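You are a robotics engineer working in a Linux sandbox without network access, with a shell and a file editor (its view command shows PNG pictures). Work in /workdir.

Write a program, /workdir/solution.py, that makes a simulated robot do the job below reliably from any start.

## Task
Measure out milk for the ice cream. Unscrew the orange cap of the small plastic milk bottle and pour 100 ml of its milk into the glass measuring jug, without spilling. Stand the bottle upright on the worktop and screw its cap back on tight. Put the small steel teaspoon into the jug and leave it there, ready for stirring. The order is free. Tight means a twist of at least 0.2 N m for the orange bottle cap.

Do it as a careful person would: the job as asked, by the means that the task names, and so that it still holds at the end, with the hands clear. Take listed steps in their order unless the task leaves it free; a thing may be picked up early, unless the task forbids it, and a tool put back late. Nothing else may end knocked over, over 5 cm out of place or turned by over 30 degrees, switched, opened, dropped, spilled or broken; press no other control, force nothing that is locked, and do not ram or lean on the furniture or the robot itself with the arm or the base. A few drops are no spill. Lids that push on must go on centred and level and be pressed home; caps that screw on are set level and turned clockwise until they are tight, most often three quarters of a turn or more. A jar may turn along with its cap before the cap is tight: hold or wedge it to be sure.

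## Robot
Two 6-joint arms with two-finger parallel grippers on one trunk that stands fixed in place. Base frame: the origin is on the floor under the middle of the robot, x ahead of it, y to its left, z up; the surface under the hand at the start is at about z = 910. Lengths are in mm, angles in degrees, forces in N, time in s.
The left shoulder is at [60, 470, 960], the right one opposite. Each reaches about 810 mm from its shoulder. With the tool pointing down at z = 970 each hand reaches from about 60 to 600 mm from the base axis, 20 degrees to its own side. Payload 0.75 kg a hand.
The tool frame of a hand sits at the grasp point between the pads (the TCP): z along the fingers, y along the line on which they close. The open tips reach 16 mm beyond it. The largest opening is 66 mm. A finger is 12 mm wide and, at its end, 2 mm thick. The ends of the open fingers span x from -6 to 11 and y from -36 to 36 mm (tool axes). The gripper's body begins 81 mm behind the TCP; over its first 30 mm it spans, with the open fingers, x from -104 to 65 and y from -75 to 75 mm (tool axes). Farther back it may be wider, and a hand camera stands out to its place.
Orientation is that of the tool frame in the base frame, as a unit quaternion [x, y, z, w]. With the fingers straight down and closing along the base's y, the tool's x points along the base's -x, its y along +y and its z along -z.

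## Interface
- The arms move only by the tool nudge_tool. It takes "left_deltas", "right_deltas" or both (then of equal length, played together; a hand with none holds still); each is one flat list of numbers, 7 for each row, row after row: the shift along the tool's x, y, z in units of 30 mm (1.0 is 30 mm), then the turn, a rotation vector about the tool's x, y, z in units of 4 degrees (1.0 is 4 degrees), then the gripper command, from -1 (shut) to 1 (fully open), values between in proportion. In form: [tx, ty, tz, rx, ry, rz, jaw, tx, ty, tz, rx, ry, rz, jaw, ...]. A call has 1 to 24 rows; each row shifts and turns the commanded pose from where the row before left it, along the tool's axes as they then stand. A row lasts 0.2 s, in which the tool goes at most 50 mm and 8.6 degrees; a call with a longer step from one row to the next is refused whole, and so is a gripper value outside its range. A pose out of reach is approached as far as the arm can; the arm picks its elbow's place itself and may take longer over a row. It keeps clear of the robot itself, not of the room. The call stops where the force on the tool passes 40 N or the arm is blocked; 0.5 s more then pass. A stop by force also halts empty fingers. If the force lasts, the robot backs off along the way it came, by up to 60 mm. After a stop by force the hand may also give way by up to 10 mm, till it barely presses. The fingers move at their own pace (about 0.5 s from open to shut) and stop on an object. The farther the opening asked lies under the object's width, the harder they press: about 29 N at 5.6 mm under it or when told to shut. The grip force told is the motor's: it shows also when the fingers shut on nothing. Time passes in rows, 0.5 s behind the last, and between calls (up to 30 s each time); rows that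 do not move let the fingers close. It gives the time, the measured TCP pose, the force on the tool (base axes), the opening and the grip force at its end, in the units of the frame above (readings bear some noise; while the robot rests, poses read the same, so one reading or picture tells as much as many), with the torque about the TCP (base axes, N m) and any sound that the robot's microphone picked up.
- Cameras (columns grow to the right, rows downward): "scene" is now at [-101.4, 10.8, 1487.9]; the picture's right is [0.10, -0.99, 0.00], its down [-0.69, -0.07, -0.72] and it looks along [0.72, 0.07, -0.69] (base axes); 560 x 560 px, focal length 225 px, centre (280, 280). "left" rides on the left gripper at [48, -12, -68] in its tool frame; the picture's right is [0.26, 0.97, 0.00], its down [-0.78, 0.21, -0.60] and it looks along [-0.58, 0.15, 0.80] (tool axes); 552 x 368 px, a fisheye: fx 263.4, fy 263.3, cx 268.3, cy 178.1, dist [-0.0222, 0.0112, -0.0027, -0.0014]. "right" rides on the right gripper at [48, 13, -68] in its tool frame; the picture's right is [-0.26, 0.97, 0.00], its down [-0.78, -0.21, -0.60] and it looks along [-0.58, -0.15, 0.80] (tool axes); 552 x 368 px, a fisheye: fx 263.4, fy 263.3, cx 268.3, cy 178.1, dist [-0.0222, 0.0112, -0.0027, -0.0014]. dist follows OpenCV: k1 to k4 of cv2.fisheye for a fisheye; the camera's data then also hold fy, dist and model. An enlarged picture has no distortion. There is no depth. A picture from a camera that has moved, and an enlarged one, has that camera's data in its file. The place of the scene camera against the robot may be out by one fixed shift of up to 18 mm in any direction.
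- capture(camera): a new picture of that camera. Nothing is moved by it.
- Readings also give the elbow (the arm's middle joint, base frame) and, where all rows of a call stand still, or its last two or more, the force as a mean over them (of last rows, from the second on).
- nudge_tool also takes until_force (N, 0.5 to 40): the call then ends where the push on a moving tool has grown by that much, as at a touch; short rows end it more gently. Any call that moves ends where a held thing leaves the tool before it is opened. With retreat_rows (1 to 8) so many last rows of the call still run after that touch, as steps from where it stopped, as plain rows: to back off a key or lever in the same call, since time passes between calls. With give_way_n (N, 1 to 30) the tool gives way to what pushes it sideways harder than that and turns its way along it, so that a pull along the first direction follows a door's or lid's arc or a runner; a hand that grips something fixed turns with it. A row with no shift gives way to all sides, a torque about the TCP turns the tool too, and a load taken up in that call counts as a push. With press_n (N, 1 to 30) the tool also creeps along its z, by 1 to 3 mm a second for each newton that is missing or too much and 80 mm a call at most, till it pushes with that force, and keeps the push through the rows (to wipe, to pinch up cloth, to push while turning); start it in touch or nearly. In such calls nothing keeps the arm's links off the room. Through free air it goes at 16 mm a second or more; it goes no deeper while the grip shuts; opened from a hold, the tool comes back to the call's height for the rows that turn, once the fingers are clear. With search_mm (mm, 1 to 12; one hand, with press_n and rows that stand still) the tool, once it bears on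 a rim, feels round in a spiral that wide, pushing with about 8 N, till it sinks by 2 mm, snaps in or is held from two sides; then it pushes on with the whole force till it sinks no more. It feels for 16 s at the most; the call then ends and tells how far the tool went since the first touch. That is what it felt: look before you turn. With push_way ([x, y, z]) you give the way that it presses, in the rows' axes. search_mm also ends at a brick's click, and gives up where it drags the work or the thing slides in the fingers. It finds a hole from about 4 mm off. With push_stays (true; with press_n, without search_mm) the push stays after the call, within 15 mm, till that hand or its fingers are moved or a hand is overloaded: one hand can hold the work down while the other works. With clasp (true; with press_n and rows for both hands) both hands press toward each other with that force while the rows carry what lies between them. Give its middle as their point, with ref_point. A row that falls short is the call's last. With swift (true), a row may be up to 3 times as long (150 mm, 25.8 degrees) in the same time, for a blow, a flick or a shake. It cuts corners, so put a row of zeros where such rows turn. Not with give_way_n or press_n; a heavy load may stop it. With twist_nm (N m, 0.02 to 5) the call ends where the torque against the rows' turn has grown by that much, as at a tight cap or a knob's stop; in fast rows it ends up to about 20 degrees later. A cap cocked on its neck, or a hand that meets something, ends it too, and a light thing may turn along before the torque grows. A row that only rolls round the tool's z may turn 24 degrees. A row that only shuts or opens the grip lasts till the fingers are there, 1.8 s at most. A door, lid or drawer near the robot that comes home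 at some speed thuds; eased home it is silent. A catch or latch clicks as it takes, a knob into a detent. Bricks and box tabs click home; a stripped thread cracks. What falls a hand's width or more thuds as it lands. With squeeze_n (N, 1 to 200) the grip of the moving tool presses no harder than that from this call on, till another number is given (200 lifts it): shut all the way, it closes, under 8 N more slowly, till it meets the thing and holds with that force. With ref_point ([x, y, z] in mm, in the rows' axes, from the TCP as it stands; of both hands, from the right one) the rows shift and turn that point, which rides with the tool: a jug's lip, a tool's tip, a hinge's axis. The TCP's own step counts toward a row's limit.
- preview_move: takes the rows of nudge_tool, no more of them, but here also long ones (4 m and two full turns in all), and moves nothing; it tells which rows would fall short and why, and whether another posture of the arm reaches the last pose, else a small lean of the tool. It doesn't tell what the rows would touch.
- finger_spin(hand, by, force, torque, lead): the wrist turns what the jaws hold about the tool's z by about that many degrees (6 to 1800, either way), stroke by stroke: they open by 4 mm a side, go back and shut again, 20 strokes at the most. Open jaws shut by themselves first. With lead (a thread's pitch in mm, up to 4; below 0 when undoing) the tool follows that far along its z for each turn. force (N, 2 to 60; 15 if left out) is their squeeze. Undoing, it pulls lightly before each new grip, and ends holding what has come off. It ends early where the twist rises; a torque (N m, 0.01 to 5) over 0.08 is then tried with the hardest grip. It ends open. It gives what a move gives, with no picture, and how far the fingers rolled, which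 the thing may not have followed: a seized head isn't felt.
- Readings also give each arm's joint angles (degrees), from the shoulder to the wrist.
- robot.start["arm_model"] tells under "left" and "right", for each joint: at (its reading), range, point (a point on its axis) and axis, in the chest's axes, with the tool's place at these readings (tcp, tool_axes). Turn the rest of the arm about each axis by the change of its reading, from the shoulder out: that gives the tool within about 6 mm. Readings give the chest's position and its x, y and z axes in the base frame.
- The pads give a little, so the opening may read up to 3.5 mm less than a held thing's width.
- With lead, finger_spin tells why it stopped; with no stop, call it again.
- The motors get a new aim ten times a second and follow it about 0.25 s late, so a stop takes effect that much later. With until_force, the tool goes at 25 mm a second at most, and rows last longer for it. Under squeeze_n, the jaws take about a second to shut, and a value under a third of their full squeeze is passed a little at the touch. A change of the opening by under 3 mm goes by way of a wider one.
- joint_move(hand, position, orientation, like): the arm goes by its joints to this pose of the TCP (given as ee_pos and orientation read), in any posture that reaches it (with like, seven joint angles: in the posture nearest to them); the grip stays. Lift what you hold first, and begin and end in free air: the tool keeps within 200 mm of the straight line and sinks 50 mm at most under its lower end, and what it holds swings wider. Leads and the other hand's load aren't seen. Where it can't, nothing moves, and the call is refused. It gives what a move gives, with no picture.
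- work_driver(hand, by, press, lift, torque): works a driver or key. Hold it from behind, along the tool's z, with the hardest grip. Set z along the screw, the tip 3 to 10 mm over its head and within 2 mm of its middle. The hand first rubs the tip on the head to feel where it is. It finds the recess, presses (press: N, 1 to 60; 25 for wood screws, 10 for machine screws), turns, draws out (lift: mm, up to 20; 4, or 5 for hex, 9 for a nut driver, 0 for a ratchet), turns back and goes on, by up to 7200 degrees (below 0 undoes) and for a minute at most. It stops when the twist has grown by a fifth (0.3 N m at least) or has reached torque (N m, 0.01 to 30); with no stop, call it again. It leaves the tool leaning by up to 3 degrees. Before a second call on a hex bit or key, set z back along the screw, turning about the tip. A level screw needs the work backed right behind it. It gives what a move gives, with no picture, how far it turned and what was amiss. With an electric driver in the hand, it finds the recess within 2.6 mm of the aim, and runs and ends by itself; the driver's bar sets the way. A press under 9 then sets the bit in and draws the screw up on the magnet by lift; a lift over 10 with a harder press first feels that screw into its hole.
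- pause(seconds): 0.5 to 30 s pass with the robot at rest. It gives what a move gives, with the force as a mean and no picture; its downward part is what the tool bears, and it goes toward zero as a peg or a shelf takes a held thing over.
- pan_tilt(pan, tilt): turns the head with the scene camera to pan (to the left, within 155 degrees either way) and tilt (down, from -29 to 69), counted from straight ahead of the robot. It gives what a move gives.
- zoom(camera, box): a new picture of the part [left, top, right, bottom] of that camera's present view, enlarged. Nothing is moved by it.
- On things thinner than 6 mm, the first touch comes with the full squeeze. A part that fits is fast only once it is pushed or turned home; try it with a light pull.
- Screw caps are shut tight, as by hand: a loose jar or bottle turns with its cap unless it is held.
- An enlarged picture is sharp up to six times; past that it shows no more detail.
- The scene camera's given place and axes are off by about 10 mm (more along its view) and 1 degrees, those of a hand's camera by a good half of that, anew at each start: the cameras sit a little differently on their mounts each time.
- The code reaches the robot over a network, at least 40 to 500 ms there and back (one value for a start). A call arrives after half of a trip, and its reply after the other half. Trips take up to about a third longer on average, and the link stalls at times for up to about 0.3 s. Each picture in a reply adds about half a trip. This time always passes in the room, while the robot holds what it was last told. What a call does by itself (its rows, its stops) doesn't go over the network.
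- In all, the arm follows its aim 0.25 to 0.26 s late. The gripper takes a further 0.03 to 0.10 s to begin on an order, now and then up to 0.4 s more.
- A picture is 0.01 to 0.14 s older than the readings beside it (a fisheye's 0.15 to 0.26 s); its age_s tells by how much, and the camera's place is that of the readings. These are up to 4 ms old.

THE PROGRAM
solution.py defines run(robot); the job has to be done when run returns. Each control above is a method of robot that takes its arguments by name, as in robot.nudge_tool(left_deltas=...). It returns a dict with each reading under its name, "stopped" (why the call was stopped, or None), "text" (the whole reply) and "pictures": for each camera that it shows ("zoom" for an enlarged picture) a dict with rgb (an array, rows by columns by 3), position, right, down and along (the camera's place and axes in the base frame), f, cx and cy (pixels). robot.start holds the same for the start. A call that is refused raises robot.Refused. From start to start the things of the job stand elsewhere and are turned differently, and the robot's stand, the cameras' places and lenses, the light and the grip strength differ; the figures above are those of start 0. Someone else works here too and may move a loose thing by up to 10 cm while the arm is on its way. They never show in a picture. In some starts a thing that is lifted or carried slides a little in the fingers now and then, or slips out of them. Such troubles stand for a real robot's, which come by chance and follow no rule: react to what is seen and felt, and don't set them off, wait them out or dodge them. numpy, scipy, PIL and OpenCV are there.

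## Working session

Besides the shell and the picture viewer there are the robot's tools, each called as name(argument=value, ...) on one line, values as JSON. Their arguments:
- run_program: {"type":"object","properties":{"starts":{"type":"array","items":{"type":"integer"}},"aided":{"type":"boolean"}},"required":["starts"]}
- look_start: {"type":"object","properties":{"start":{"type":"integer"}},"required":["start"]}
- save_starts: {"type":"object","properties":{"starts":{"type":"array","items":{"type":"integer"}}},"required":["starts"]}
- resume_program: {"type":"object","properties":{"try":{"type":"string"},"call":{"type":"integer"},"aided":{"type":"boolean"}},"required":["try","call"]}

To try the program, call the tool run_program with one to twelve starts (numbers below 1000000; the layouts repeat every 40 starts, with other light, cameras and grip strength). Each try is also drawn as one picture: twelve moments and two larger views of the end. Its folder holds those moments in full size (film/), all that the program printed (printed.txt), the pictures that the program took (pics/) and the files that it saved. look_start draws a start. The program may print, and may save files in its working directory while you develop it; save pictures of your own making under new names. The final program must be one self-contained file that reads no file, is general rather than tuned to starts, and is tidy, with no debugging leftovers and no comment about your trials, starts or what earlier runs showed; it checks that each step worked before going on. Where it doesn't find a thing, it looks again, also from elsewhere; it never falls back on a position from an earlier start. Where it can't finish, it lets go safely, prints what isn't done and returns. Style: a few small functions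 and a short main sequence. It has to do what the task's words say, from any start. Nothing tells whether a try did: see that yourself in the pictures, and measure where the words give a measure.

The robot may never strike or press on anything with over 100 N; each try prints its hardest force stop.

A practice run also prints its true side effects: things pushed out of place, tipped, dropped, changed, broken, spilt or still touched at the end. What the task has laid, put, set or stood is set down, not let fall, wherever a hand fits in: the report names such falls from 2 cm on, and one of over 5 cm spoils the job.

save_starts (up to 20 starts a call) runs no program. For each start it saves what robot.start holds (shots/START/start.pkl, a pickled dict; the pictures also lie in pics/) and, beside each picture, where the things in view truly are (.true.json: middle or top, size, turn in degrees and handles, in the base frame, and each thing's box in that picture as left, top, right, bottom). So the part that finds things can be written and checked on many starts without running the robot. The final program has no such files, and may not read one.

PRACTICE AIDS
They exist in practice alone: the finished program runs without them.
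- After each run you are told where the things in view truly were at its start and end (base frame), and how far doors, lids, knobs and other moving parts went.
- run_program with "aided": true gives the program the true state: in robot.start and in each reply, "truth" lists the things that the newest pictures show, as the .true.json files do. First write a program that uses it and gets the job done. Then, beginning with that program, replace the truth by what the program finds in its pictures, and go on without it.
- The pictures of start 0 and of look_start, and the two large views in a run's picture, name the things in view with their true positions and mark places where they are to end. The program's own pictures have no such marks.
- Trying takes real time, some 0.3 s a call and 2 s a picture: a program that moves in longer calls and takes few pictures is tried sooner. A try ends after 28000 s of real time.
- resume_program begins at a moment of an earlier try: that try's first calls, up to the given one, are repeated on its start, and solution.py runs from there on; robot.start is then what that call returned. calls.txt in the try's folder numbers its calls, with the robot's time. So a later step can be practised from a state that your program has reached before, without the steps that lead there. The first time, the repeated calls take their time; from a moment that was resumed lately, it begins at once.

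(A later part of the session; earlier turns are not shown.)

```bash
cd /workdir; wc -l src/* dev/hooks.py; cat dev/b.sh
```

```text
   71 src/a_base.py
  101 src/b_view.py
  212 src/c_shapes.py
  236 src/d_hand.py
   58 src/e_scene.py
  123 src/f_spoon.py
   68 dev/hooks.py
  869 total
#!/bin/bash
# b.sh [verbose] [test.py] [state.pkl]   (no args: final build)
cd /workdir
cat src/*.py > solution.py
if [ -n "$1" ]; then echo "VERBOSE=$1" >> solution.py; cat dev/hooks.py >> solution.py; fi
if [ -n "$3" ]; then echo "import base64; STATE=pickle.loads(base64.b64decode('$(base64 -w0 $3)'))" >> solution.py; fi
if [ -n "$2" ]; then cat $2 >> solution.py; fi
python3 -m py_compile solution.py
```

```bash
cd /workdir; cat src/a_base.py src/b_view.py
```

```text
"""Put the teaspoon into the jug, pour in 100 ml of milk and close the bottle again.

Lengths are in mm and angles in degrees. Things are found by fitting their outlines to the pictures.
"""
import time
from collections import namedtuple
from itertools import product

import cv2
import numpy as np
from scipy import ndimage
from scipy.spatial.transform import Rotation

X, Y, Z = np.eye(3)
WORKTOP = 910


class Failed(Exception):
    """A step that could not be done."""


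# ---------------------------------------------------------------- geometry

def unit(v):
    return v / np.linalg.norm(v, axis=-1, keepdims=True)


def turn(vector):
    return Rotation.from_rotvec(vector, degrees=True).as_matrix()


def rotvec(matrix):
    return Rotation.from_matrix(matrix).as_rotvec(degrees=True)


def heading(v):
    return np.degrees(np.arctan2(v[1], v[0]))


def gap(a, b):
    """Horizontal distance."""
    return np.linalg.norm((a - b)[..., :2], axis=-1)


class Pose:
    """A place p with axes R. `@` chains poses or maps points, `+` shifts in the outer frame."""

    def __init__(self, p=(0, 0, 0), R=np.eye(3)):
        self.p, self.R = np.array(p, float), R

    def __matmul__(self, other):
        if isinstance(other, Pose):
            return Pose(self @ other.p, self.R @ other.R)
        return np.asarray(other) @ self.R.T + self.p

    def __add__(self, shift):
        return Pose(self.p + shift, self.R)

    @property
    def inv(self):
        return Pose(-self.p @ self.R, self.R.T)

    def moved(self, shift=(0, 0, 0), angles=(0, 0, 0)):
        """Shifted and turned along its own axes."""
        return self @ Pose(shift, turn(angles))


def standing(place, yaw=0):
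    return Pose([place[0], place[1], WORKTOP], turn(Z * yaw))


# ---------------------------------------------------------------- pictures

Edge = namedtuple("Edge", "channel least points inward")


class View:
    """A picture with its camera, split into channels that do not depend on the light."""

    def __init__(self, picture, camera=None):
        axes = np.column_stack([picture["right"], picture["down"], picture["along"]])
        self.camera = camera or Pose(picture["position"], Rotation.from_matrix(axes).as_matrix())
        self.rgb, self.f = picture["rgb"], picture["f"]
        self.centre = np.array([picture["cx"], picture["cy"]])
        self.lens = [*picture["dist"][::-1], 1] if picture.get("model") == "fisheye" else None
        r, g, b = np.moveaxis(np.log(cv2.GaussianBlur(self.rgb.astype(np.float32), (0, 0), 0.7) + 8), 2, 0)
        channels = {"dark": -(r + g + b) / 3, "orange": r - b, "green": g - r}
        self.channels = {name: c - np.median(c[r >= np.median(r)]) for name, c in channels.items()}
        self.channels["bright"] = -self.channels["dark"]
        self.channels["label"] = self.channels["dark"] / 2 + self.channels["green"]

    def project(self, points):
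        d = self.camera.inv @ points
        if self.lens is None:
            return self.centre + self.f * d[..., :2] / np.maximum(d[..., 2:], 1)
        angle = np.arctan2(np.linalg.norm(d[..., :2], axis=-1, keepdims=True), d[..., 2:])
        return self.centre + self.f * unit(d[..., :2] + 1e-9) * angle * np.polyval(self.lens, angle ** 2)

    def rays(self, pixels):
        a = (pixels - self.centre) / self.f + 1e-9
        radius = np.linalg.norm(a, axis=-1, keepdims=True)
        angle = np.arctan(radius) if self.lens is None else radius / np.polyval(self.lens, radius ** 2)
        return np.concatenate([unit(a) * np.sin(angle), np.cos(angle)], -1) @ self.camera.R.T

    def sample(self, channel, pixels):
        return ndimage.map_coordinates(self.channels[channel], [pixels[..., 1] - 0.5, pixels[..., 0] - 0.5],
                                       order=1, cval=np.nan)


def across(view, pose, edge, offsets):
    """An edge's pixels, their inward normals, and the channel's values at offsets along those."""
    pixels = view.project(pose @ edge.points)
    normals = unit(np.gradient(pixels, axis=0) + 1e-9)[:, ::-1] * [1, -1]
    normals *= np.sign(np.sum(normals * (view.project(pose @ (edge.points + edge.inward)) - pixels), 1))[:, None]
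    return pixels, normals, view.sample(edge.channel, pixels[:, None] + offsets[:, None] * normals[:, None])


def contrast(view, pose, edges, offset=1.5):
    """How clearly the edges show just there, from -1 to 1."""
    steps = [np.diff(across(view, pose, edge, np.array([-offset, offset]))[2]) / (3 * edge.least) for edge in edges]
    return np.tanh(np.nan_to_num(np.concatenate(steps))).mean()


def sweep(view, shape, poses, offset=1.5):
    """Of some poses the one at which a shape shows most clearly."""
    return max(poses, key=lambda pose: contrast(view, pose, shape(pose.inv @ view.camera.p), offset))


def trace(view, pose, edge, reach):
    """The strongest step near each point of an edge: its pixel, the normal, and whether it is clear."""
    offsets = np.arange(-reach - 2, reach + 2.1, 0.5)
    pixels, normals, values = across(view, pose, edge, offsets)
    steps = np.nan_to_num(ndimage.correlate1d(values, np.array([-1, -1, -1, 0, 1, 1, 1]) / 3, axis=1))
    best = np.argmax((steps * (1 - 0.4 * (offsets / reach) ** 2))[:, 4:-4], 1) + 4
    a, b, c = (steps[np.arange(len(best)), best + k] for k in (-1, 0, 1))
    offset = offsets[best] + np.clip((c - a) / np.maximum(2 * b - a - c, 1e-6), -2, 2) / 4
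    return pixels + offset[:, None] * normals, normals, b > edge.least


def fit(view, shape, guess, spread, reaches=(12, 6, 3, 2, 2)):
    """Move a shape from `guess`, by about `spread` along and about its own axes, onto the picture's edges.

    Gives its pose and the share of its outline that was seen there.
    """
    def place(u):
        return guess.moved(*np.reshape(u * spread, (2, 3)))

    def miss(u):
        return np.sum((view.project(place(u) @ points) - found) * normals, 1)[clear]

    u = np.zeros(6)
    for reach in reaches:
        edges = shape(place(u).inv @ view.camera.p)
        points = np.concatenate([edge.points for edge in edges])
        found, normals, clear = map(np.concatenate, zip(*(trace(view, place(u), edge, reach) for edge in edges)))
        error = miss(u)
        slope = np.array([miss(u + d) - error for d in np.eye(6) / 100]).T * 100
        step = np.zeros(6)
        for _ in range(8):
            weighted = slope.T / (max(reach / 4, 0.5) ** 2 + (error + slope @ step) ** 2)
            step = -np.linalg.solve(weighted @ slope + np.eye(6), weighted @ error + u)
        u = u + step
    return place(u), np.sum(np.abs(miss(u)) < 1.2) / len(points)


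def zoom(robot, camera, view, place, half):
    """An enlarged picture round a place in a camera's present view, `half` pixels to each side."""
    column, row = np.clip(view.project(place), half, np.array(view.rgb.shape[1::-1]) - half).astype(int).tolist()
    box = [column - half, row - half, column + half, row + half]
    return View(robot.zoom(camera=camera, box=box)["pictures"]["zoom"], view.camera)
```

```bash
cd /workdir; cat src/c_shapes.py
```

```text
# ---------------------------------------------------------------- outlines, in each thing's own frame

NECK, CAP_MIDDLE, BOTTLE_TOP, JUG_TOP = 164, 175, 184, 116
FINGER_EDGES = (((14.4, 49.7, -18), (8.2, 37.1, 12), 14, -X),
                ((6, 33, 16.3), (0, 33, 16.3), 6, -Z),
                ((-3.5, 33.4, 12), (-18.6, 37.5, -30), 16, X))
SPOON_PROFILE = np.array([[0, 2.5, 3], [3, 4.4, 3], [18, 4.7, 3], [55, 3.3, 8], [85, 2, 13.5], [93, 2.5, 12],
                          [97, 8, 11.5], [104, 12.6, 11], [115, 14.5, 10.5], [126, 12.8, 10], [135, 8.5, 9.5],
                          [140, 3.5, 9]])


def arc(eye, r, z, angles):
    """Points round the z axis; angle 0 faces the eye."""
    a = np.radians(angles + heading(eye))
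    return np.column_stack(np.broadcast_arrays(r * np.cos(a), r * np.sin(a), z))


def towards_axis(points):
    return -unit(points * [1, 1, 0])


def band(eye, channel, least, r, low, high):
    """The two sides, the near lower edge and the near upper edge of a band round the z axis."""
    graze = np.degrees(np.arccos(min(r / np.hypot(*eye[:2]), 1)))
    sides = [arc(eye, r, np.linspace(low + 3, high - 3, int(high - low) // 4), a) for a in (graze, -graze)]
    front = np.linspace(13 - graze, graze - 13, 15)
    return [Edge(channel, least, side, towards_axis(side)) for side in sides] + [
        Edge(channel, least, arc(eye, r, low, front), Z), Edge(channel, least, arc(eye, r, high, front), -Z)]


def label_shape(eye):
    return band(eye, "label", 0.12, 31.2, 19.5, 81.7)


def cap_shape(eye):
    edges = band(eye, "orange", 0.2, 20.4, 166, BOTTLE_TOP)
    if eye[2] > BOTTLE_TOP:
        back = arc(eye, 19.9, BOTTLE_TOP, np.linspace(95, 265, 15))
        edges[3] = Edge("orange", 0.2, back, towards_axis(back))
    return edges


def bottle_shape(eye):
    return label_shape(eye) + cap_shape(eye)


def held_bottle_shape(eye):
    front = np.linspace(-40, 40, 25)
    return label_shape(eye)[:3] + [Edge("orange", 0.12, arc(eye, 31.2, 81.7, front), Z),
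                                   Edge("orange", 0.12, arc(eye, 31.2, 86, front), -Z)]


def neck_shape(eye):
    """The bright flange under the thread."""
    outer, inner = (arc(eye, r, NECK, np.arange(0, 360, 6)) for r in (20.7, 17.7))
    return [Edge("bright", 0.02, outer, towards_axis(outer)), Edge("bright", 0.02, inner, -towards_axis(inner))]


def jug_rim(eye, r, z, angles):
    """Like `arc`, with the spout at +x."""
    from_spout = (angles + heading(eye) + 180) % 360 - 180
    return arc(eye, r + 11.7 * np.exp(-(from_spout / 14) ** 2), z, angles)


def jug_bore(z):
    return 52.5 + 0.157 * z


def jug_shape(eye):
    inner = jug_rim(eye, 71.6, 114.9, np.arange(-180, 180, 6))
    far, near = jug_rim(eye, 75.7, 115.3, np.arange(102, 259, 6)), jug_rim(eye, 75.5, 110.3, np.arange(-78, 79, 6))
    return [Edge("green", 0.04, inner, -towards_axis(inner)), Edge("green", 0.04, far, towards_axis(far)),
            Edge("green", 0.04, near, towards_axis(near)),
            Edge("green", 0.02, arc(eye, 54.7, 2, np.linspace(-55, 55, 25)), Z),
            Edge("green", 0.015, arc(eye, 58.3, 7.4, np.linspace(115, 245, 25)), -Z)]


def spoon_side(sign):
    """The spoon's origin lies under the end of its handle, and +x points to the bowl."""
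    x = np.r_[0:92:4, 93:141:2.6]
    return np.column_stack([x, sign * np.interp(x, *SPOON_PROFILE.T[:2]), np.interp(x, *SPOON_PROFILE.T[::2])])


def spoon_shape(eye):
    ends = [np.linspace([x, -2, z], [x, 2, z], 5) for x, _, z in SPOON_PROFILE[[0, -1]]]
    return [Edge("dark", 0.06, spoon_side(sign), -sign * Y) for sign in (1, -1)] + [
        Edge("dark", 0.06, ends[0], X), Edge("dark", 0.06, ends[1], -X)]


def finger_shape(eye):
    return [Edge("dark", 0.3, np.linspace(a, b, count) * [1, sign, 1], inward)
            for a, b, count, inward in FINGER_EDGES for sign in (1, -1)]


# ---------------------------------------------------------------- finding things

def top_view(view, channel, height, near, within, step=2):
    """A channel redrawn as if seen from straight above, and the place that each of its cells shows."""
    line = np.arange(-within, within + 1, step)
    places = np.stack(np.broadcast_arrays(near[0] + line, near[1] + line[:, None], WORKTOP + height), -1)
    return np.nan_to_num(view.sample(channel, view.project(places)), nan=2).astype(np.float32), places


def matches(image, places, parts, around, yaws, least):
    """Scores and standing poses, best first, at which a top view is high along each part and low on the points around."""
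    middle = around.mean(0) * [1, 1, 0]

    def mean(points, yaw):
        columns, rows = np.int32(np.round((points - middle) @ turn(Z * yaw).T / 2) + 55).T[:2]
        kernel = np.zeros((111, 111), np.float32)
        kernel[rows, columns] = 1
        return cv2.filter2D(image, -1, kernel / kernel.sum(), borderType=cv2.BORDER_REPLICATE)

    scores = np.array([np.min([mean(part, yaw) for part in parts], 0) - 1.5 * mean(around, yaw) for yaw in yaws])
    best = scores.max(0)
    peaks = np.argwhere((best == ndimage.maximum_filter(best, 25)) & (best > least))
    return [(best[i, j], standing(places[i, j], yaws[scores[:, i, j].argmax()]).moved(-middle))
            for i, j in sorted(peaks, key=lambda at: -best[tuple(at)])[:3]]


def spoon_guesses(view, near, within):
    dark, places = top_view(view, "dark", 8, near, within)
    worktop = cv2.morphologyEx(cv2.medianBlur(dark, 5), cv2.MORPH_OPEN, np.ones((21, 21)))
    spots = np.clip(np.abs(dark - worktop) * 3 - 0.3, 0, 1)
    spots[worktop > 0.9] = 0.5
    bowl = arc(X, 9, 0, np.arange(0, 360, 15)) * [1.6, 1, 0] + X * 116
    around = np.concatenate([spoon_side(sign) * [1.2, 1, 1] + [-14, 14 * sign, 0] for sign in (1, -1)])
    parts = np.linspace(8 * X, 50 * X), np.linspace(50 * X, 92 * X), bowl
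    return matches(cv2.GaussianBlur(spots, (0, 0), 0.8), places, parts, around, range(0, 360, 6), 0.4)


def jug_guesses(view, near, within):
    green, places = top_view(view, "green", JUG_TOP - 3, near, within)
    lines = np.clip(cv2.morphologyEx(green, cv2.MORPH_TOPHAT, np.ones((9, 9))) * 5, 0, 1)
    inside, rim, outside = (arc(X, r, 0, np.arange(0, 360, 3)) for r in (63, 73.6, 84))
    for score, guess in matches(cv2.GaussianBlur(lines, (0, 0), 1), places, [rim], np.r_[inside, outside], [0], 0.15):
        pose = fit(view, jug_shape, guess, (20, 20, 20, 1, 1, 0.01), (20, 12, 6, 3))[0]
        yield score, sweep(view, jug_shape, [pose.moved(angles=Z * yaw) for yaw in range(0, 360, 4)])


def bottle_guesses(view, near, within):
    """Orange blobs, each as far off as a cap of that apparent width would be."""
    orange, green = view.channels["orange"], view.channels["green"]
    blobs, count = ndimage.label(ndimage.binary_closing((orange > 0.75) & (green < -0.38) & (orange + green > 0.15)))
    sizes = np.bincount(blobs.ravel())[1:]
    for index in np.argsort(-sizes)[:min(8, np.sum(sizes > 25))]:
        rays = view.rays(np.argwhere(blobs == index + 1)[:, ::-1] + 0.5)
        middle = unit(rays.max(0) + rays.min(0))
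        cap = view.camera.p + middle * 41 / (np.ptp(rays @ unit(np.cross(middle, Z))) + 0.5 / view.f)
        if gap(cap, near) < within:
            for lean in (0 * X, 4 * X, -4 * X, 4 * Y, -4 * Y):
                yield 0.7, Pose(cap, turn(lean)).moved(-Z * CAP_MIDDLE)


Thing = namedtuple("Thing", "name shape guesses spread middle enough")
SPOON = Thing("teaspoon", spoon_shape, spoon_guesses, (15, 15, 15, 0.3, 0.3, 8), (70, 0, 7), 0.55)
JUG = Thing("jug", jug_shape, jug_guesses, (20, 20, 20, 3, 3, 8), (0, 0, 60), 0.42)
BOTTLE = Thing("bottle", bottle_shape, bottle_guesses, (20, 20, 20, 4, 4, 1), (0, 0, 90), 0.6)


def find(view, thing, near, within):
    """How well a thing shows within that distance of a place (0 to 1), and its pose."""
    best = 0, None
    for score, guess in thing.guesses(view, near, within):
        pose, share = fit(view, thing.shape, guess, thing.spread, (20, 12, 6, 3, 2, 2))
        if (score + share) / 2 > best[0] and abs(pose.p[2] - WORKTOP) < 60 and pose.R[2, 2] > 0.97:
            best = (score + share) / 2, pose
        if best[0] > 0.75:
            break
    return best


class Head:
    """The scene camera. Its tilt and height are corrected by the jug, which stands upright on the worktop."""

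    def __init__(self, robot):
        self.robot = robot
        robot.pan_tilt(pan=0, tilt=42)
        self.wide = View(robot.capture(camera="scene")["pictures"]["scene"])
        jug, camera = self.locate(JUG), self.wide.camera
        if jug:
            level = turn(np.degrees(np.cross(jug.R[:, 2], Z)))
            self.wide.camera = Pose([*camera.p[:2], WORKTOP - (level @ (jug.p - camera.p))[2]], level @ camera.R)

    def zoom(self, place, half=47):
        return zoom(self.robot, "scene", self.wide, place, half)

    def inspect(self, thing, near):
        return find(self.zoom(near @ thing.middle), thing, near @ thing.middle, 120)

    def locate(self, thing, near=None):
        """A thing's pose, or None. It is looked for at `near` first, then all over the worktop."""
        quality, pose = self.inspect(thing, near) if near else (0, None)
        if quality < thing.enough:
            guesses = [guess for tile in np.array([[500, 210, 950], [500, -210, 950]])
                       for guess in thing.guesses(self.zoom(tile, int(self.wide.f * 0.45)), tile, 290)]
            tried = []
            for _, guess in sorted(guesses, key=lambda pair: -pair[0]):
                if quality < 0.7 and len(tried) < 4 and all(gap(guess.p, place) > 30 for place in tried):
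                    tried.append(guess.p)
                    quality, pose = max((quality, pose), self.inspect(thing, guess), key=lambda pair: pair[0])
        return pose if quality >= thing.enough else None

    def standing(self, thing, near=None):
        """Like `locate`, with the distance taken from where the line of sight meets the worktop."""
        pose = self.locate(thing, near)
        if pose:
            ray = pose.p - self.wide.camera.p
            return standing(pose.p + ray * (WORKTOP - pose.p[2]) / ray[2], heading(pose.R[:, 0]))
        return None
```

```bash
cd /workdir; cat src/d_hand.py src/e_scene.py
```

```text
# ---------------------------------------------------------------- arms

UPPER_ARM, FOREARM, WRIST, BEND = 305.9, 300, 200, 11.31
LOWEST, HIGHEST = np.array([-170, -95, 26, -170, 12, -173]), np.array([170, 66, 170, 170, 124, 173])
FORWARD = turn(Y * 90)
HAND_BALLS = np.array([[0, 35, -30, 18], [0, -35, -30, 18], [0, 55, -95, 26], [0, -55, -95, 26], [0, 0, -115, 35],
                       [-82, 0, -100, 28], [-45, 0, -115, 22], [48, 0, -85, 25], [0, 0, -160, 35]])


def pointing(azimuth, pitch):
    """Tool axes that point that way and dip by `pitch`, with the hand's camera below."""
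    return turn(Z * azimuth) @ turn(Y * pitch) @ FORWARD


class Arm:
    """The kinematics of one arm. Side is 1 for the right one and -1 for the left."""

    def __init__(self, side):
        self.side, self.shoulder = side, np.array([60, -470 * side, 960])

    def elbow(self, q):
        return self.shoulder + turn(Z * self.side * q[0]) @ turn(Y * (q[1] + BEND)) @ Z * UPPER_ARM

    def tool(self, q):
        forearm = turn(Z * self.side * q[0]) @ turn(Y * (q[1] + q[2] - 90))
        axes = forearm @ turn(X * self.side * q[3]) @ turn(Y * q[4]) @ turn(X * self.side * q[5]) @ FORWARD
        return Pose(self.elbow(q) + forearm[:, 0] * FOREARM + axes[:, 2] * WRIST, axes)

    def joints(self, pose):
        wrist = pose @ (-Z * WRIST) - self.shoulder
        reach = np.linalg.norm(wrist)
        upper, lower = (np.degrees(np.arccos(np.clip((a * a + reach ** 2 - b * b) / (2 * a * reach), -1, 1)))
                        for a, b in ((UPPER_ARM, FOREARM), (FOREARM, UPPER_ARM)))
        rise = np.degrees(np.arcsin(wrist[2] / reach))
        lean, dip = 90 - rise - upper - BEND, lower - rise
        m = (turn(Z * heading(wrist)) @ turn(Y * dip)).T @ pose.R @ FORWARD.T
        roll, bend, spin = np.degrees([np.arctan2(m[1, 0], -m[2, 0]), np.arccos(np.clip(m[0, 0], -1, 1)),
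                                       np.arctan2(m[0, 1], m[0, 2])])
        return np.array([self.side * heading(wrist), lean, dip + 90 - lean, self.side * roll, bend, self.side * spin])

    def room(self, pose, tubes=()):
        """The least margin of a pose: in mm to the worktop and to upright tubes, and 2 for each degree of a joint."""
        q = self.joints(pose)
        balls = np.r_[pose @ HAND_BALLS[:, :3], np.linspace(pose @ (-Z * WRIST), self.elbow(q), 7)]
        radii = np.r_[HAND_BALLS[:, 3], [40] * 7]
        margins = [2 * (q - LOWEST), 2 * (HIGHEST - q), balls[:, 2] - radii - WORKTOP]
        for foot, radius, wall, height in tubes:
            outside = np.maximum([np.abs(gap(balls, foot) - radius) - wall, balls[:, 2] - WORKTOP - height], 0)
            margins.append(np.hypot(*outside) - radii)
        return min(margin.min() for margin in margins)


class Hand(Arm):
    """An arm with its gripper and camera. It learns two errors of its soft joints as it goes:

    `lag`, by how much each joint stays behind its command (a bias, and a part that depends on the way it turns),
    and `slack`, by how much each joint truly differs from its reading.
    """

    def __init__(self, robot, name):
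        super().__init__(1 if name == "right" else -1)
        self.robot, self.name, self.jaw = robot, name, 1
        self.lag = np.array([[0.05, 0.15], [-0.9, 1.1], [-0.1, 0.45], [0, 0.25], [0, 0.25], [0.05, 0.2]])
        self.lag_doubt = np.array([np.diag(sigma) ** 2 for sigma in [(0.1, 0.05), (0.4, 0.4)] + [(0.2, 0.07)] * 4])
        self.slack, self.landmark = np.zeros(6), np.zeros(2)
        self.slack_doubt = np.diag([1.5, 1.5, 1.5, 2.5, 2.5, 2.5, 500, 500]) ** 2
        self.read(robot.start)
        self.settle()
        self.last_look, self.sighting = self.q, None
        self.mount = self.find_mount(robot.start["pictures"][name])

    def find_mount(self, picture):
        """The camera's pose in the tool frame, corrected by the look of the open fingers."""
        given = self.pose.inv @ View(picture).camera
        fingers, share = fit(View(picture, given), finger_shape, Pose(), [5] * 3 + [0.4] * 3, (40, 20, 10, 5, 3))
        return fingers.inv @ given if share > 0.5 else given

    @property
    def pose(self):
        return self.tool(self.q + self.slack)

    @property
    def goal(self):
        return self.tool(self.aim + self.slack)

    def read(self, reply):
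        axes = Rotation.from_quat(reply[self.name + "_orientation"]).as_matrix()
        self.q = self.joints(Pose(reply[self.name + "_ee_pos"], axes))
        self.width, self.moment = reply[self.name + "_width"], np.array(reply[self.name + "_moment"])

    def settle(self):
        """Take the present readings as what was commanded, as they are after a stop."""
        self.aim, self.command, self.lead = self.q, self.tool(self.q), np.zeros(6)

    def load_changed(self):
        self.lag_doubt[:, 0, 0] += np.array([0.2, 1, 0.5, 0.5, 0.7, 0.3]) ** 2

    def send(self, poses, **options):
        """Command these poses, one after the other. Gives the reason if the robot stopped on the way."""
        rows = []
        for pose in poses:
            step = self.command.inv @ pose
            count = int(max(np.linalg.norm(step.p) / 45, np.linalg.norm(rotvec(step.R)) / 8)) + 1
            angles = rotvec(step.R) / count
            rows += [[*(step.p @ turn(angles * k) / count / 30), *(angles / 4), self.jaw] for k in range(count)]
            self.command = pose
        for first in range(0, len(rows), 24):
            deltas = np.ravel(rows[first:first + 24]).astype(float).tolist()
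            reply = self.robot.nudge_tool(**{self.name + "_deltas": deltas}, **options)
            self.read(reply)
            if reply["stopped"]:
                self.settle()
                self.load_changed()
                return reply["stopped"]
        return None

    def follow(self, path, free=True, **options):
        """Go through joint angles, leading each joint by its lag. In free air, learn from what is left over."""
        if min(q[2] for q in path) < LOWEST[2] - 6:
            raise Failed(f"a pose is out of reach of the {self.name} hand")
        start, last, way, poses = self.q, self.q, np.zeros(6), []
        for q in path:
            turning = np.abs(q - last) > 0.12
            way, last = np.where(turning, np.sign(q - last), way), np.where(turning, q, last)
            self.lead = np.where(turning, self.lag[:, 0] + way * self.lag[:, 1], self.lead)
            poses.append(self.tool(q + self.lead))
        stopped = self.send(poses, **options)
        if stopped:
            return stopped
        self.aim, far = path[-1], np.linalg.norm(self.q - start) / 60
        for j in np.flatnonzero(way * free):
            doubt = self.lag_doubt[j] + np.diag([0.04 + 0.3 * far, 0.02 + (0.2 if j == 1 else 0.04) * far]) ** 2
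            h = np.array([1, way[j]])
            gain = doubt @ h / (h @ doubt @ h + (0.15 if j < 3 else 0.3) ** 2)
            self.lag[j] += gain * np.clip(self.aim[j] - self.q[j], -2, 2)
            self.lag_doubt[j] = doubt - np.outer(gain, h @ doubt)
        return None

    def move(self, pose, step=22, angle=5, tries=1, **options):
        """Go in a straight line, by so many mm and degrees a row. Further tries take out what is left."""
        start = self.goal
        shift, angles = pose.p - start.p, rotvec(start.R.T @ pose.R)
        count = int(max(np.linalg.norm(shift) / step, np.linalg.norm(angles) / angle)) + 1
        path = [self.joints(Pose(start.p + shift * t, start.R @ turn(angles * t))) - self.slack
                for t in np.arange(1, count + 1) / count]
        stopped = self.follow(path, **options)
        for _ in range(tries - 1):
            if not stopped and np.linalg.norm(self.pose.p - pose.p) > 0.8:
                stopped = self.follow([self.aim], **options)
        return stopped

    def travel(self, pose, height=WORKTOP + 240):
        """Rise to that height, go over to a pose by the joints, and come down on it."""
        if self.goal.p[2] < height - 20:
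            self.move(self.raised(self.goal, height))
        start, end = self.aim, self.joints(self.raised(pose, height)) - self.slack
        path = [start]
        for q in np.linspace(start, end, 150):
            step = self.tool(path[-1]).inv @ self.tool(q)
            if np.linalg.norm(step.p) > 26 or np.linalg.norm(rotvec(step.R)) > 6:
                path.append(q)
        if self.follow(path[1:] + [end]) or self.move(pose):
            raise Failed(f"the {self.name} hand was stopped on its way")

    def raised(self, pose, height):
        """The pose at that height or above, drawn in towards the shoulder as far as the arm needs."""
        pose = pose + Z * max(height - pose.p[2], 0)
        while self.joints(pose)[2] < LOWEST[2] + 4:
            pose = pose + 10 * unit((self.shoulder - pose @ (-Z * WRIST)) * [1, 1, 0.2])
        return pose

    def touch_down(self, pose, above, below):
        """Sink past a pose until something bears the hand, and stay there, barely pressing. Tells if it touched."""
        self.move(pose + Z * above, step=10)
        for height in np.arange(above - 4, -below - 6, -4):
            if self.move(pose + Z * height, free=False) or self.pose.p[2] - self.goal.p[2] > 4.5:
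                self.follow([self.q], free=False)
                self.load_changed()
                return True
        return False

    def grip(self, jaw):
        self.jaw = jaw
        self.send([self.command] * 3)
        return self.width

    def look(self):
        """A picture from the hand, taken after the camera's delay has passed."""
        time.sleep(0.3)
        return View(self.robot.capture(camera=self.name)["pictures"][self.name], self.pose @ self.mount)

    def locate(self, thing, near, fresh=False):
        """Where a standing thing is, as this hand sees it, or None. `fresh` if it last looked at another."""
        view = self.look()
        quality, pose = find(view, thing, near @ thing.middle, 170)
        if quality < thing.enough:
            return None
        if thing is SPOON:
            return pose
        seen = self.pose.inv @ pose
        self.learn(seen, fresh)
        pose = self.pose @ seen
        return standing(pose @ thing.middle, heading(pose.R[:, 0]))

    def learn(self, seen, fresh):
        """Kalman update of the slack from a thing, seen in the tool frame, that stands upright on the worktop."""
        def error(state):
            thing = self.tool(self.q + state[:6]) @ seen
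            return np.r_[thing @ (Z * 120) - [*state[6:], WORKTOP + 120], np.degrees(axes @ thing.R[:, 2])]

        place = (self.pose @ seen).p
        along = unit((place - (self.pose @ self.mount).p) * [1, 1, 0])
        axes = np.array([along, np.cross(Z, along)])
        doubt = self.slack_doubt
        doubt[:6, :6] += np.eye(6) * (0.02 + (np.linalg.norm(self.q - self.last_look) / 150) ** 2)
        if fresh or np.linalg.norm(place[:2] - self.landmark) > 25:
            doubt[6:], doubt[:, 6:], self.landmark = 0, 0, place[:2]
            doubt[6:, 6:] = np.eye(2) * 500 ** 2
        state = np.r_[self.slack, self.landmark]
        slope = np.array([error(state + d) - error(state) for d in np.eye(8) / 100]).T * 100
        gain = doubt @ slope.T @ np.linalg.inv(slope @ doubt @ slope.T + np.diag([2, 2, 2, 2, 0.4]) ** 2)
        state -= gain @ error(state)
        self.slack, self.landmark, self.last_look = state[:6], state[6:], self.q
        self.slack_doubt = doubt - gain @ slope @ doubt

    def own(self, pose):
        """A pose that the head gave, shifted to where this hand finds it."""
        if self.sighting is None:
            return pose
        q, seen, by_head = self.sighting
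        return pose + (self.tool(q + self.slack) @ seen - by_head) * [1, 1, 0]

    def park(self):
        self.travel(Pose([300, -470 * self.side, 1158], pointing(0, 90)))


# ---------------------------------------------------------------- the scene

def best_of(options, rooms, wanted=10):
    """Of (cost, option) pairs the cheapest with the wanted room, else the one with most: its room and itself."""
    best = -np.inf, None
    for _, option in sorted(options, key=lambda pair: pair[0]):
        room = min(rooms(option))
        if room > best[0] + 1:
            best = room, option
        if room >= wanted:
            break
    return best


class Scene:
    """The head, the hands, and where the head last saw the things."""

    def __init__(self, robot):
        self.robot, self.places = robot, {}
        self.hands = [Hand(robot, "left"), Hand(robot, "right")]
        self.clear()
        self.head = Head(robot)

    def clear(self):
        for hand in self.hands:
            if abs(hand.pose.p[1]) < 440 and hand.jaw > -1:
                hand.park()

    def look_for(self, thing, again=True):
        """Where a thing stands now. If it does not show, look again with the empty hands out of the way."""
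        place = self.head.standing(thing, self.places.get(thing))
        if not place and again:
            self.clear()
            place = self.head.standing(thing)
            if not place:
                raise Failed(f"the {thing.name} was not found")
        self.places[thing] = place or self.places[thing]
        return self.places[thing]

    def tubes(self, hand, bottle=True):
        """What a hand keeps clear of, each as (foot, radius, half the wall's thickness, height)."""
        parts = (0, 72, 4, JUG_TOP), (76, 0, 12, JUG_TOP), (-95, 0, 12, 106), (-114, 0, 12, 106)
        tubes = [(hand.own(self.places[JUG]) @ (X * x), *size) for x, *size in parts]
        return tubes + [(hand.own(self.places[BOTTLE]).p, 0, 32, BOTTLE_TOP)] * bottle

    def sight(self, hand):
        """Let a hand and the head look at the jug, so that the hand can use what the head sees."""
        for swing in (0, 25, -25):
            jug = hand.own(self.places[JUG])
            azimuth = heading(jug.p - hand.shoulder) + swing
            hand.travel(hand.raised(Pose(jug.p + turn(Z * azimuth) @ [-190, 0, 240], pointing(azimuth, 60)), 0))
            seen, by_head = hand.locate(JUG, jug, fresh=True), self.look_for(JUG, again=False)
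            if seen and gap(seen.p, by_head.p) < 70:
                hand.sighting = hand.q, hand.pose.inv @ seen.p, by_head.p
                return
        raise Failed(f"the {hand.name} hand did not see the jug")
```

```bash
cd /workdir; cat src/f_spoon.py dev/hooks.py dev/u1.py
```

```text
# ---------------------------------------------------------------- the teaspoon

SPOON_HOLD, TIPS, BOWL_TIP = 32, 16, np.array([138, 0, 8])


def spoon_grasp(hand, spoon, tubes):
    """The most upright grasp of the handle, as the tool's pose in the spoon's frame."""
    options = [(abs(pitch + 3) + 3 * abs(roll) + 2 * abs(yaw),
                Pose(X * (SPOON_HOLD + abs(roll) / 2), turn(Z * yaw) @ turn(X * roll) @ turn(Y * (180 + pitch))))
               for pitch, roll, yaw in product(range(-24, 25, 8), range(-24, 25, 8), (0, 7, -7))]
    return best_of([(cost, tips.moved(-Z * TIPS)) for cost, tips in options],
                   lambda grasp: (hand.room(spoon @ grasp + Z * height, tubes) for height in (0, 45)))


def spoon_drop(hand, grasp, jug, tubes):
    """The tool's poses with the held spoon over the jug, and on its bottom, leaning as far as there is room."""
    bowl = grasp.inv @ BOWL_TIP
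    lean = np.degrees(np.arctan2(bowl[2] - TIPS, -bowl[0]))

    def holding(azimuth, slope, offset, height):
        axes = pointing(azimuth, 90 - slope + lean) @ turn(Z * 180)
        return Pose(jug.p + turn(Z * azimuth) @ [offset, 0, height] - axes @ bowl, axes)

    ahead = heading(jug.p - hand.shoulder)
    options = [(slope + abs(abs(swing) - 20) / 10,
                (holding(ahead + swing, slope + 14, -35, JUG_TOP + 22), holding(ahead + swing, slope, -40, 8)))
               for swing, slope in product((-65, -50, -35, -22, -14, 14, 22, 35, 50, 65), (54, 60, 66, 72, 78))]
    return best_of(options, lambda poses: (hand.room(pose, tubes) for pose in poses), 8)


def spoon_plan(scene):
    """The hand to take the spoon, and where it has to lay it for the other one if it cannot reach the jug."""
    spoon, jug, tubes, grasps, merits = scene.places[SPOON], scene.places[JUG], scene.tubes, {}, {}
    for hand in scene.hands:
        room, grasp = grasps[hand] = spoon_grasp(hand, hand.own(spoon), tubes(hand))
        room = min(room, spoon_drop(hand, grasp, hand.own(jug), tubes(hand))[0])
        if room > 3:
            merits[hand] = min(room, 8) + 30 * abs(grasp.R[2, 2])
    if merits:
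        return max(merits, key=merits.get), None
    taker, other = sorted(scene.hands, key=lambda hand: gap(hand.shoulder, jug.p))
    giver = other if grasps[other][0] > -5 else taker
    upright = Pose([SPOON_HOLD, 0, TIPS], turn(Y * 180))

    def rooms(place):
        yield giver.room(giver.own(place) @ grasps[giver][1], tubes(giver))
        yield from (taker.room(taker.own(place) @ upright + Z * height, tubes(taker)) for height in (0, 45))

    options = [(abs(x - 380) + abs(y) / 2 + abs(yaw - 20) / 3, standing([x, y], yaw).moved(-X * SPOON_HOLD))
               for x, y, yaw in product((380, 420), (0, 60, -60), range(-100, 101, 20))]
    return giver, best_of(options, rooms)[1]


def pick_spoon(scene, hand):
    """Grip the handle with the fingertips and lift it. Gives the grasp, or None."""
    spoon, hand.jaw = hand.own(scene.places[SPOON]), 1
    for height in (100, 45, 45, 45):
        room, grasp = spoon_grasp(hand, spoon, scene.tubes(hand))
        if room < -5:
            return None
        over = hand.raised(spoon @ grasp, WORKTOP + TIPS + height)
        (hand.travel if height > 45 or gap(over.p, hand.goal.p) > 60 else hand.move)(over)
        spoon, before = hand.locate(SPOON, spoon), spoon
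        if not spoon:
            return None
        if height == 45 and gap(spoon @ SPOON.middle, before @ SPOON.middle) < 15:
            break
    spoon, hand.jaw = standing(spoon.p, heading(spoon.R[:, 0])), 0.3
    hand.touch_down(spoon @ grasp, 14, 22)
    held = hand.pose
    hand.grip(-1)
    hand.move(held + Z * 40, step=10)
    if 1.5 < hand.width < 14:
        return grasp
    lay_spoon(hand, held)
    return None


def lay_spoon(hand, pose):
    hand.touch_down(pose, 14, 22)
    hand.grip(0.3)
    hand.move(pose + Z * 45)


def stand_spoon(scene, hand, grasp):
    """Stand the held spoon in the jug and let it lean there."""
    for _ in range(4):
        planned = scene.places[JUG]
        jug = hand.own(planned)
        over, inside = spoon_drop(hand, grasp, jug, scene.tubes(hand))[1]
        hand.travel(over, WORKTOP + 270)
        if gap(scene.look_for(JUG, again=False).p, planned.p) < 10:
            break
    hand.move(inside + Z * 60, step=14)
    seen, share = fit(hand.look(), jug_shape, jug, (8, 8, 8, 0.2, 0.2, 3), (20, 12, 6, 3, 2))
    if share > 0.25:
        over, inside = over + (seen.p - jug.p), inside + (seen.p - jug.p)
    hand.move(inside + Z * 20, step=12)
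    hand.move(inside + Z * 2, step=6)
    hand.grip(0)
    hand.move(inside.moved(-Z * 15) + Z * 20, step=8)
    hand.move(over.moved(-Z * 15))


def put_spoon_in_jug(scene):
    for _ in range(6):
        scene.look_for(SPOON)
        hand, relay = spoon_plan(scene)
        if not hand.sighting:
            scene.sight(hand)
        grasp = pick_spoon(scene, hand)
        if grasp and relay:
            hand.travel(hand.own(relay) @ grasp + Z * 30, WORKTOP + 220)
            lay_spoon(hand, hand.own(relay) @ grasp)
        elif grasp:
            stand_spoon(scene, hand, grasp)
        hand.jaw = 1
        hand.park()
        if grasp and not relay:
            return
    raise Failed("the teaspoon could not be put into the jug")



# ======== dev hooks ========
import pickle, traceback
np.set_printoptions(precision=1,suppress=True,linewidth=200)
VERBOSE=globals().get('VERBOSE',0); _S={'t':0,'n':0,'calls':0,'truth':{}}; _out=open('log.txt','w')
def log(*a,v=1):
    print(f"{_S['t']:6.1f}#{_S['calls']}",*a,file=_out,flush=True)
    if v<=VERBOSE: print(f"{_S['t']:5.0f}",*a)
class Spy:
    def __init__(s,r): s._r=r; s.start=r.start; s.Refused=r.Refused; s._note(r.start)
    def _note(s,r):
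        if 'time' in r: _S['t']=r['time']; _S['last']=r
        _S['truth'].update({t['name']:t for t in r.get('truth',[])})
    def __getattr__(s,n):
        f=getattr(s._r,n)
        def g(**k):
            _S['calls']+=1; r=f(**k); s._note(r)
            if r.get('stopped'): log('STOPPED',r['stopped'][:110],v=0)
            extra=[l for l in r['text'].split('\n') if l and not l.startswith(('left_','right_','chest','head','time')) and 'allow a turn' not in l and not l.startswith(('stops so far','stopped in'))]
            if extra and n in('nudge_tool','pause'): log('TEXT',extra)
            return r
        return g
def _draw(v,shape,p,name):
    im=cv2.resize(v.rgb,None,fx=2,fy=2,interpolation=cv2.INTER_CUBIC)
    if p is not None:
        for e in shape(p.inv@v.camera.p):
            for u in v.project(p@e.points)*2: cv2.circle(im,tuple(np.clip(np.nan_to_num(u),-9999,9999).astype(int)),1,(255,0,255),-1)
    cv2.imwrite(f"f{_S['calls']:03d}_{name}.jpg",im[...,::-1])
    pickle.dump((v.camera.p,v.camera.R,None if p is None else (p.p,p.R)),open(f"f{_S['calls']:03d}_{name}.pkl",'wb'))
def _p(p): return 'None' if p is None else f"{p.p} r{rotvec(p.R)}"
def _tr(*names): return ' '.join(f"{n[-6:]}:{t['centre']},{t['yaw']},{t['tilt']}" for n in names for t in [_S['truth'].get(n)] if t)
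_TN={'teaspoon':'teaspoon','jug':'glass measuring jug','bottle':'small milk bottle','cap':'orange bottle cap'}
def _wrap(owner,name,after):
    f=getattr(owner,name) if owner else globals().get(name)
    if f is None: return
    def g(*a,**k):
        r=f(*a,**k); after(r,*a,**k); return r
    setattr(owner,name,g) if owner else globals().__setitem__(name,g)
def _find(r,view,thing,near,within):
    log('find',thing.name,round(r[0],2),_p(r[1]),_tr(_TN.get(thing.name,'')),v=2); _draw(view,thing.shape,r[1],thing.name)
_wrap(None,'find',_find)
def _mv(r,h,*a,**k):
    L=_S['last']; log(h.name[0],f"p={h.pose.p} dp={h.pose.p-h.goal.p} dR={rotvec(h.pose.R@h.goal.R.T)} q={h.q.round().astype(int)} F={L[h.name+'_force']} M={L[h.name+'_moment']} w={h.width}",v=3)
_wrap(Hand,'follow',_mv)
_wrap(Hand,'grip',lambda r,h,j,**k:log(h.name[0],'grip',j,r,v=2))
_wrap(Hand,'learn',lambda r,h,*a,**k:log(h.name[0],'slack',h.slack,h.landmark,v=3))
_wrap(Hand,'touch_down',lambda r,h,p,*a,**k:log(h.name[0],'touch',r,h.pose.p-p.p,v=2))
def mark(name,**state):
    def dump(o):
        if isinstance(o,Pose): return ('Pose',o.p,o.R)
        if isinstance(o,Hand): return ('Hand',{k:dump(v) for k,v in o.__dict__.items() if k!='robot'})
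        if isinstance(o,(list,tuple)): return ('list',[dump(k) for k in o])
        return ('raw',o)
    pickle.dump({k:dump(v) for k,v in state.items()},open(name+'.pkl','wb')); log('MARK',name,_S['calls'],v=0)
def restore(robot):
    def ld(o):
        if o[0]=='Pose': return Pose(o[1],o[2])
        if o[0]=='list': return [ld(k) for k in o[1]]
        if o[0]=='Hand':
            h=Hand.__new__(Hand); h.__dict__.update({k:ld(v) for k,v in o[1].items()}); h.robot=robot; return h
        return o[1]
    return {k:ld(v) for k,v in STATE.items()}
_run=globals().get('run')
def run(robot):
    try: (globals().get('test') or _run)(Spy(robot))
    except Exception: log(traceback.format_exc()[-900:],v=0)
_wrap(None,'fit',lambda r,view,shape,guess,spread,*a,**k:(log('fit',shape.__name__,round(r[1],2),_p(r[0]),'d',r[0].p-guess.p,v=2),_draw(view,shape,r[0],shape.__name__)) if sys._getframe(2).f_code.co_name not in('find','jug_guesses','find_mount') else 0)
import sys
def test(robot):
    scene=Scene(robot); scene.look_for(JUG); scene.look_for(BOTTLE)
    put_spoon_in_jug(scene); scene.head.zoom(scene.places[JUG]@JUG.middle)
```

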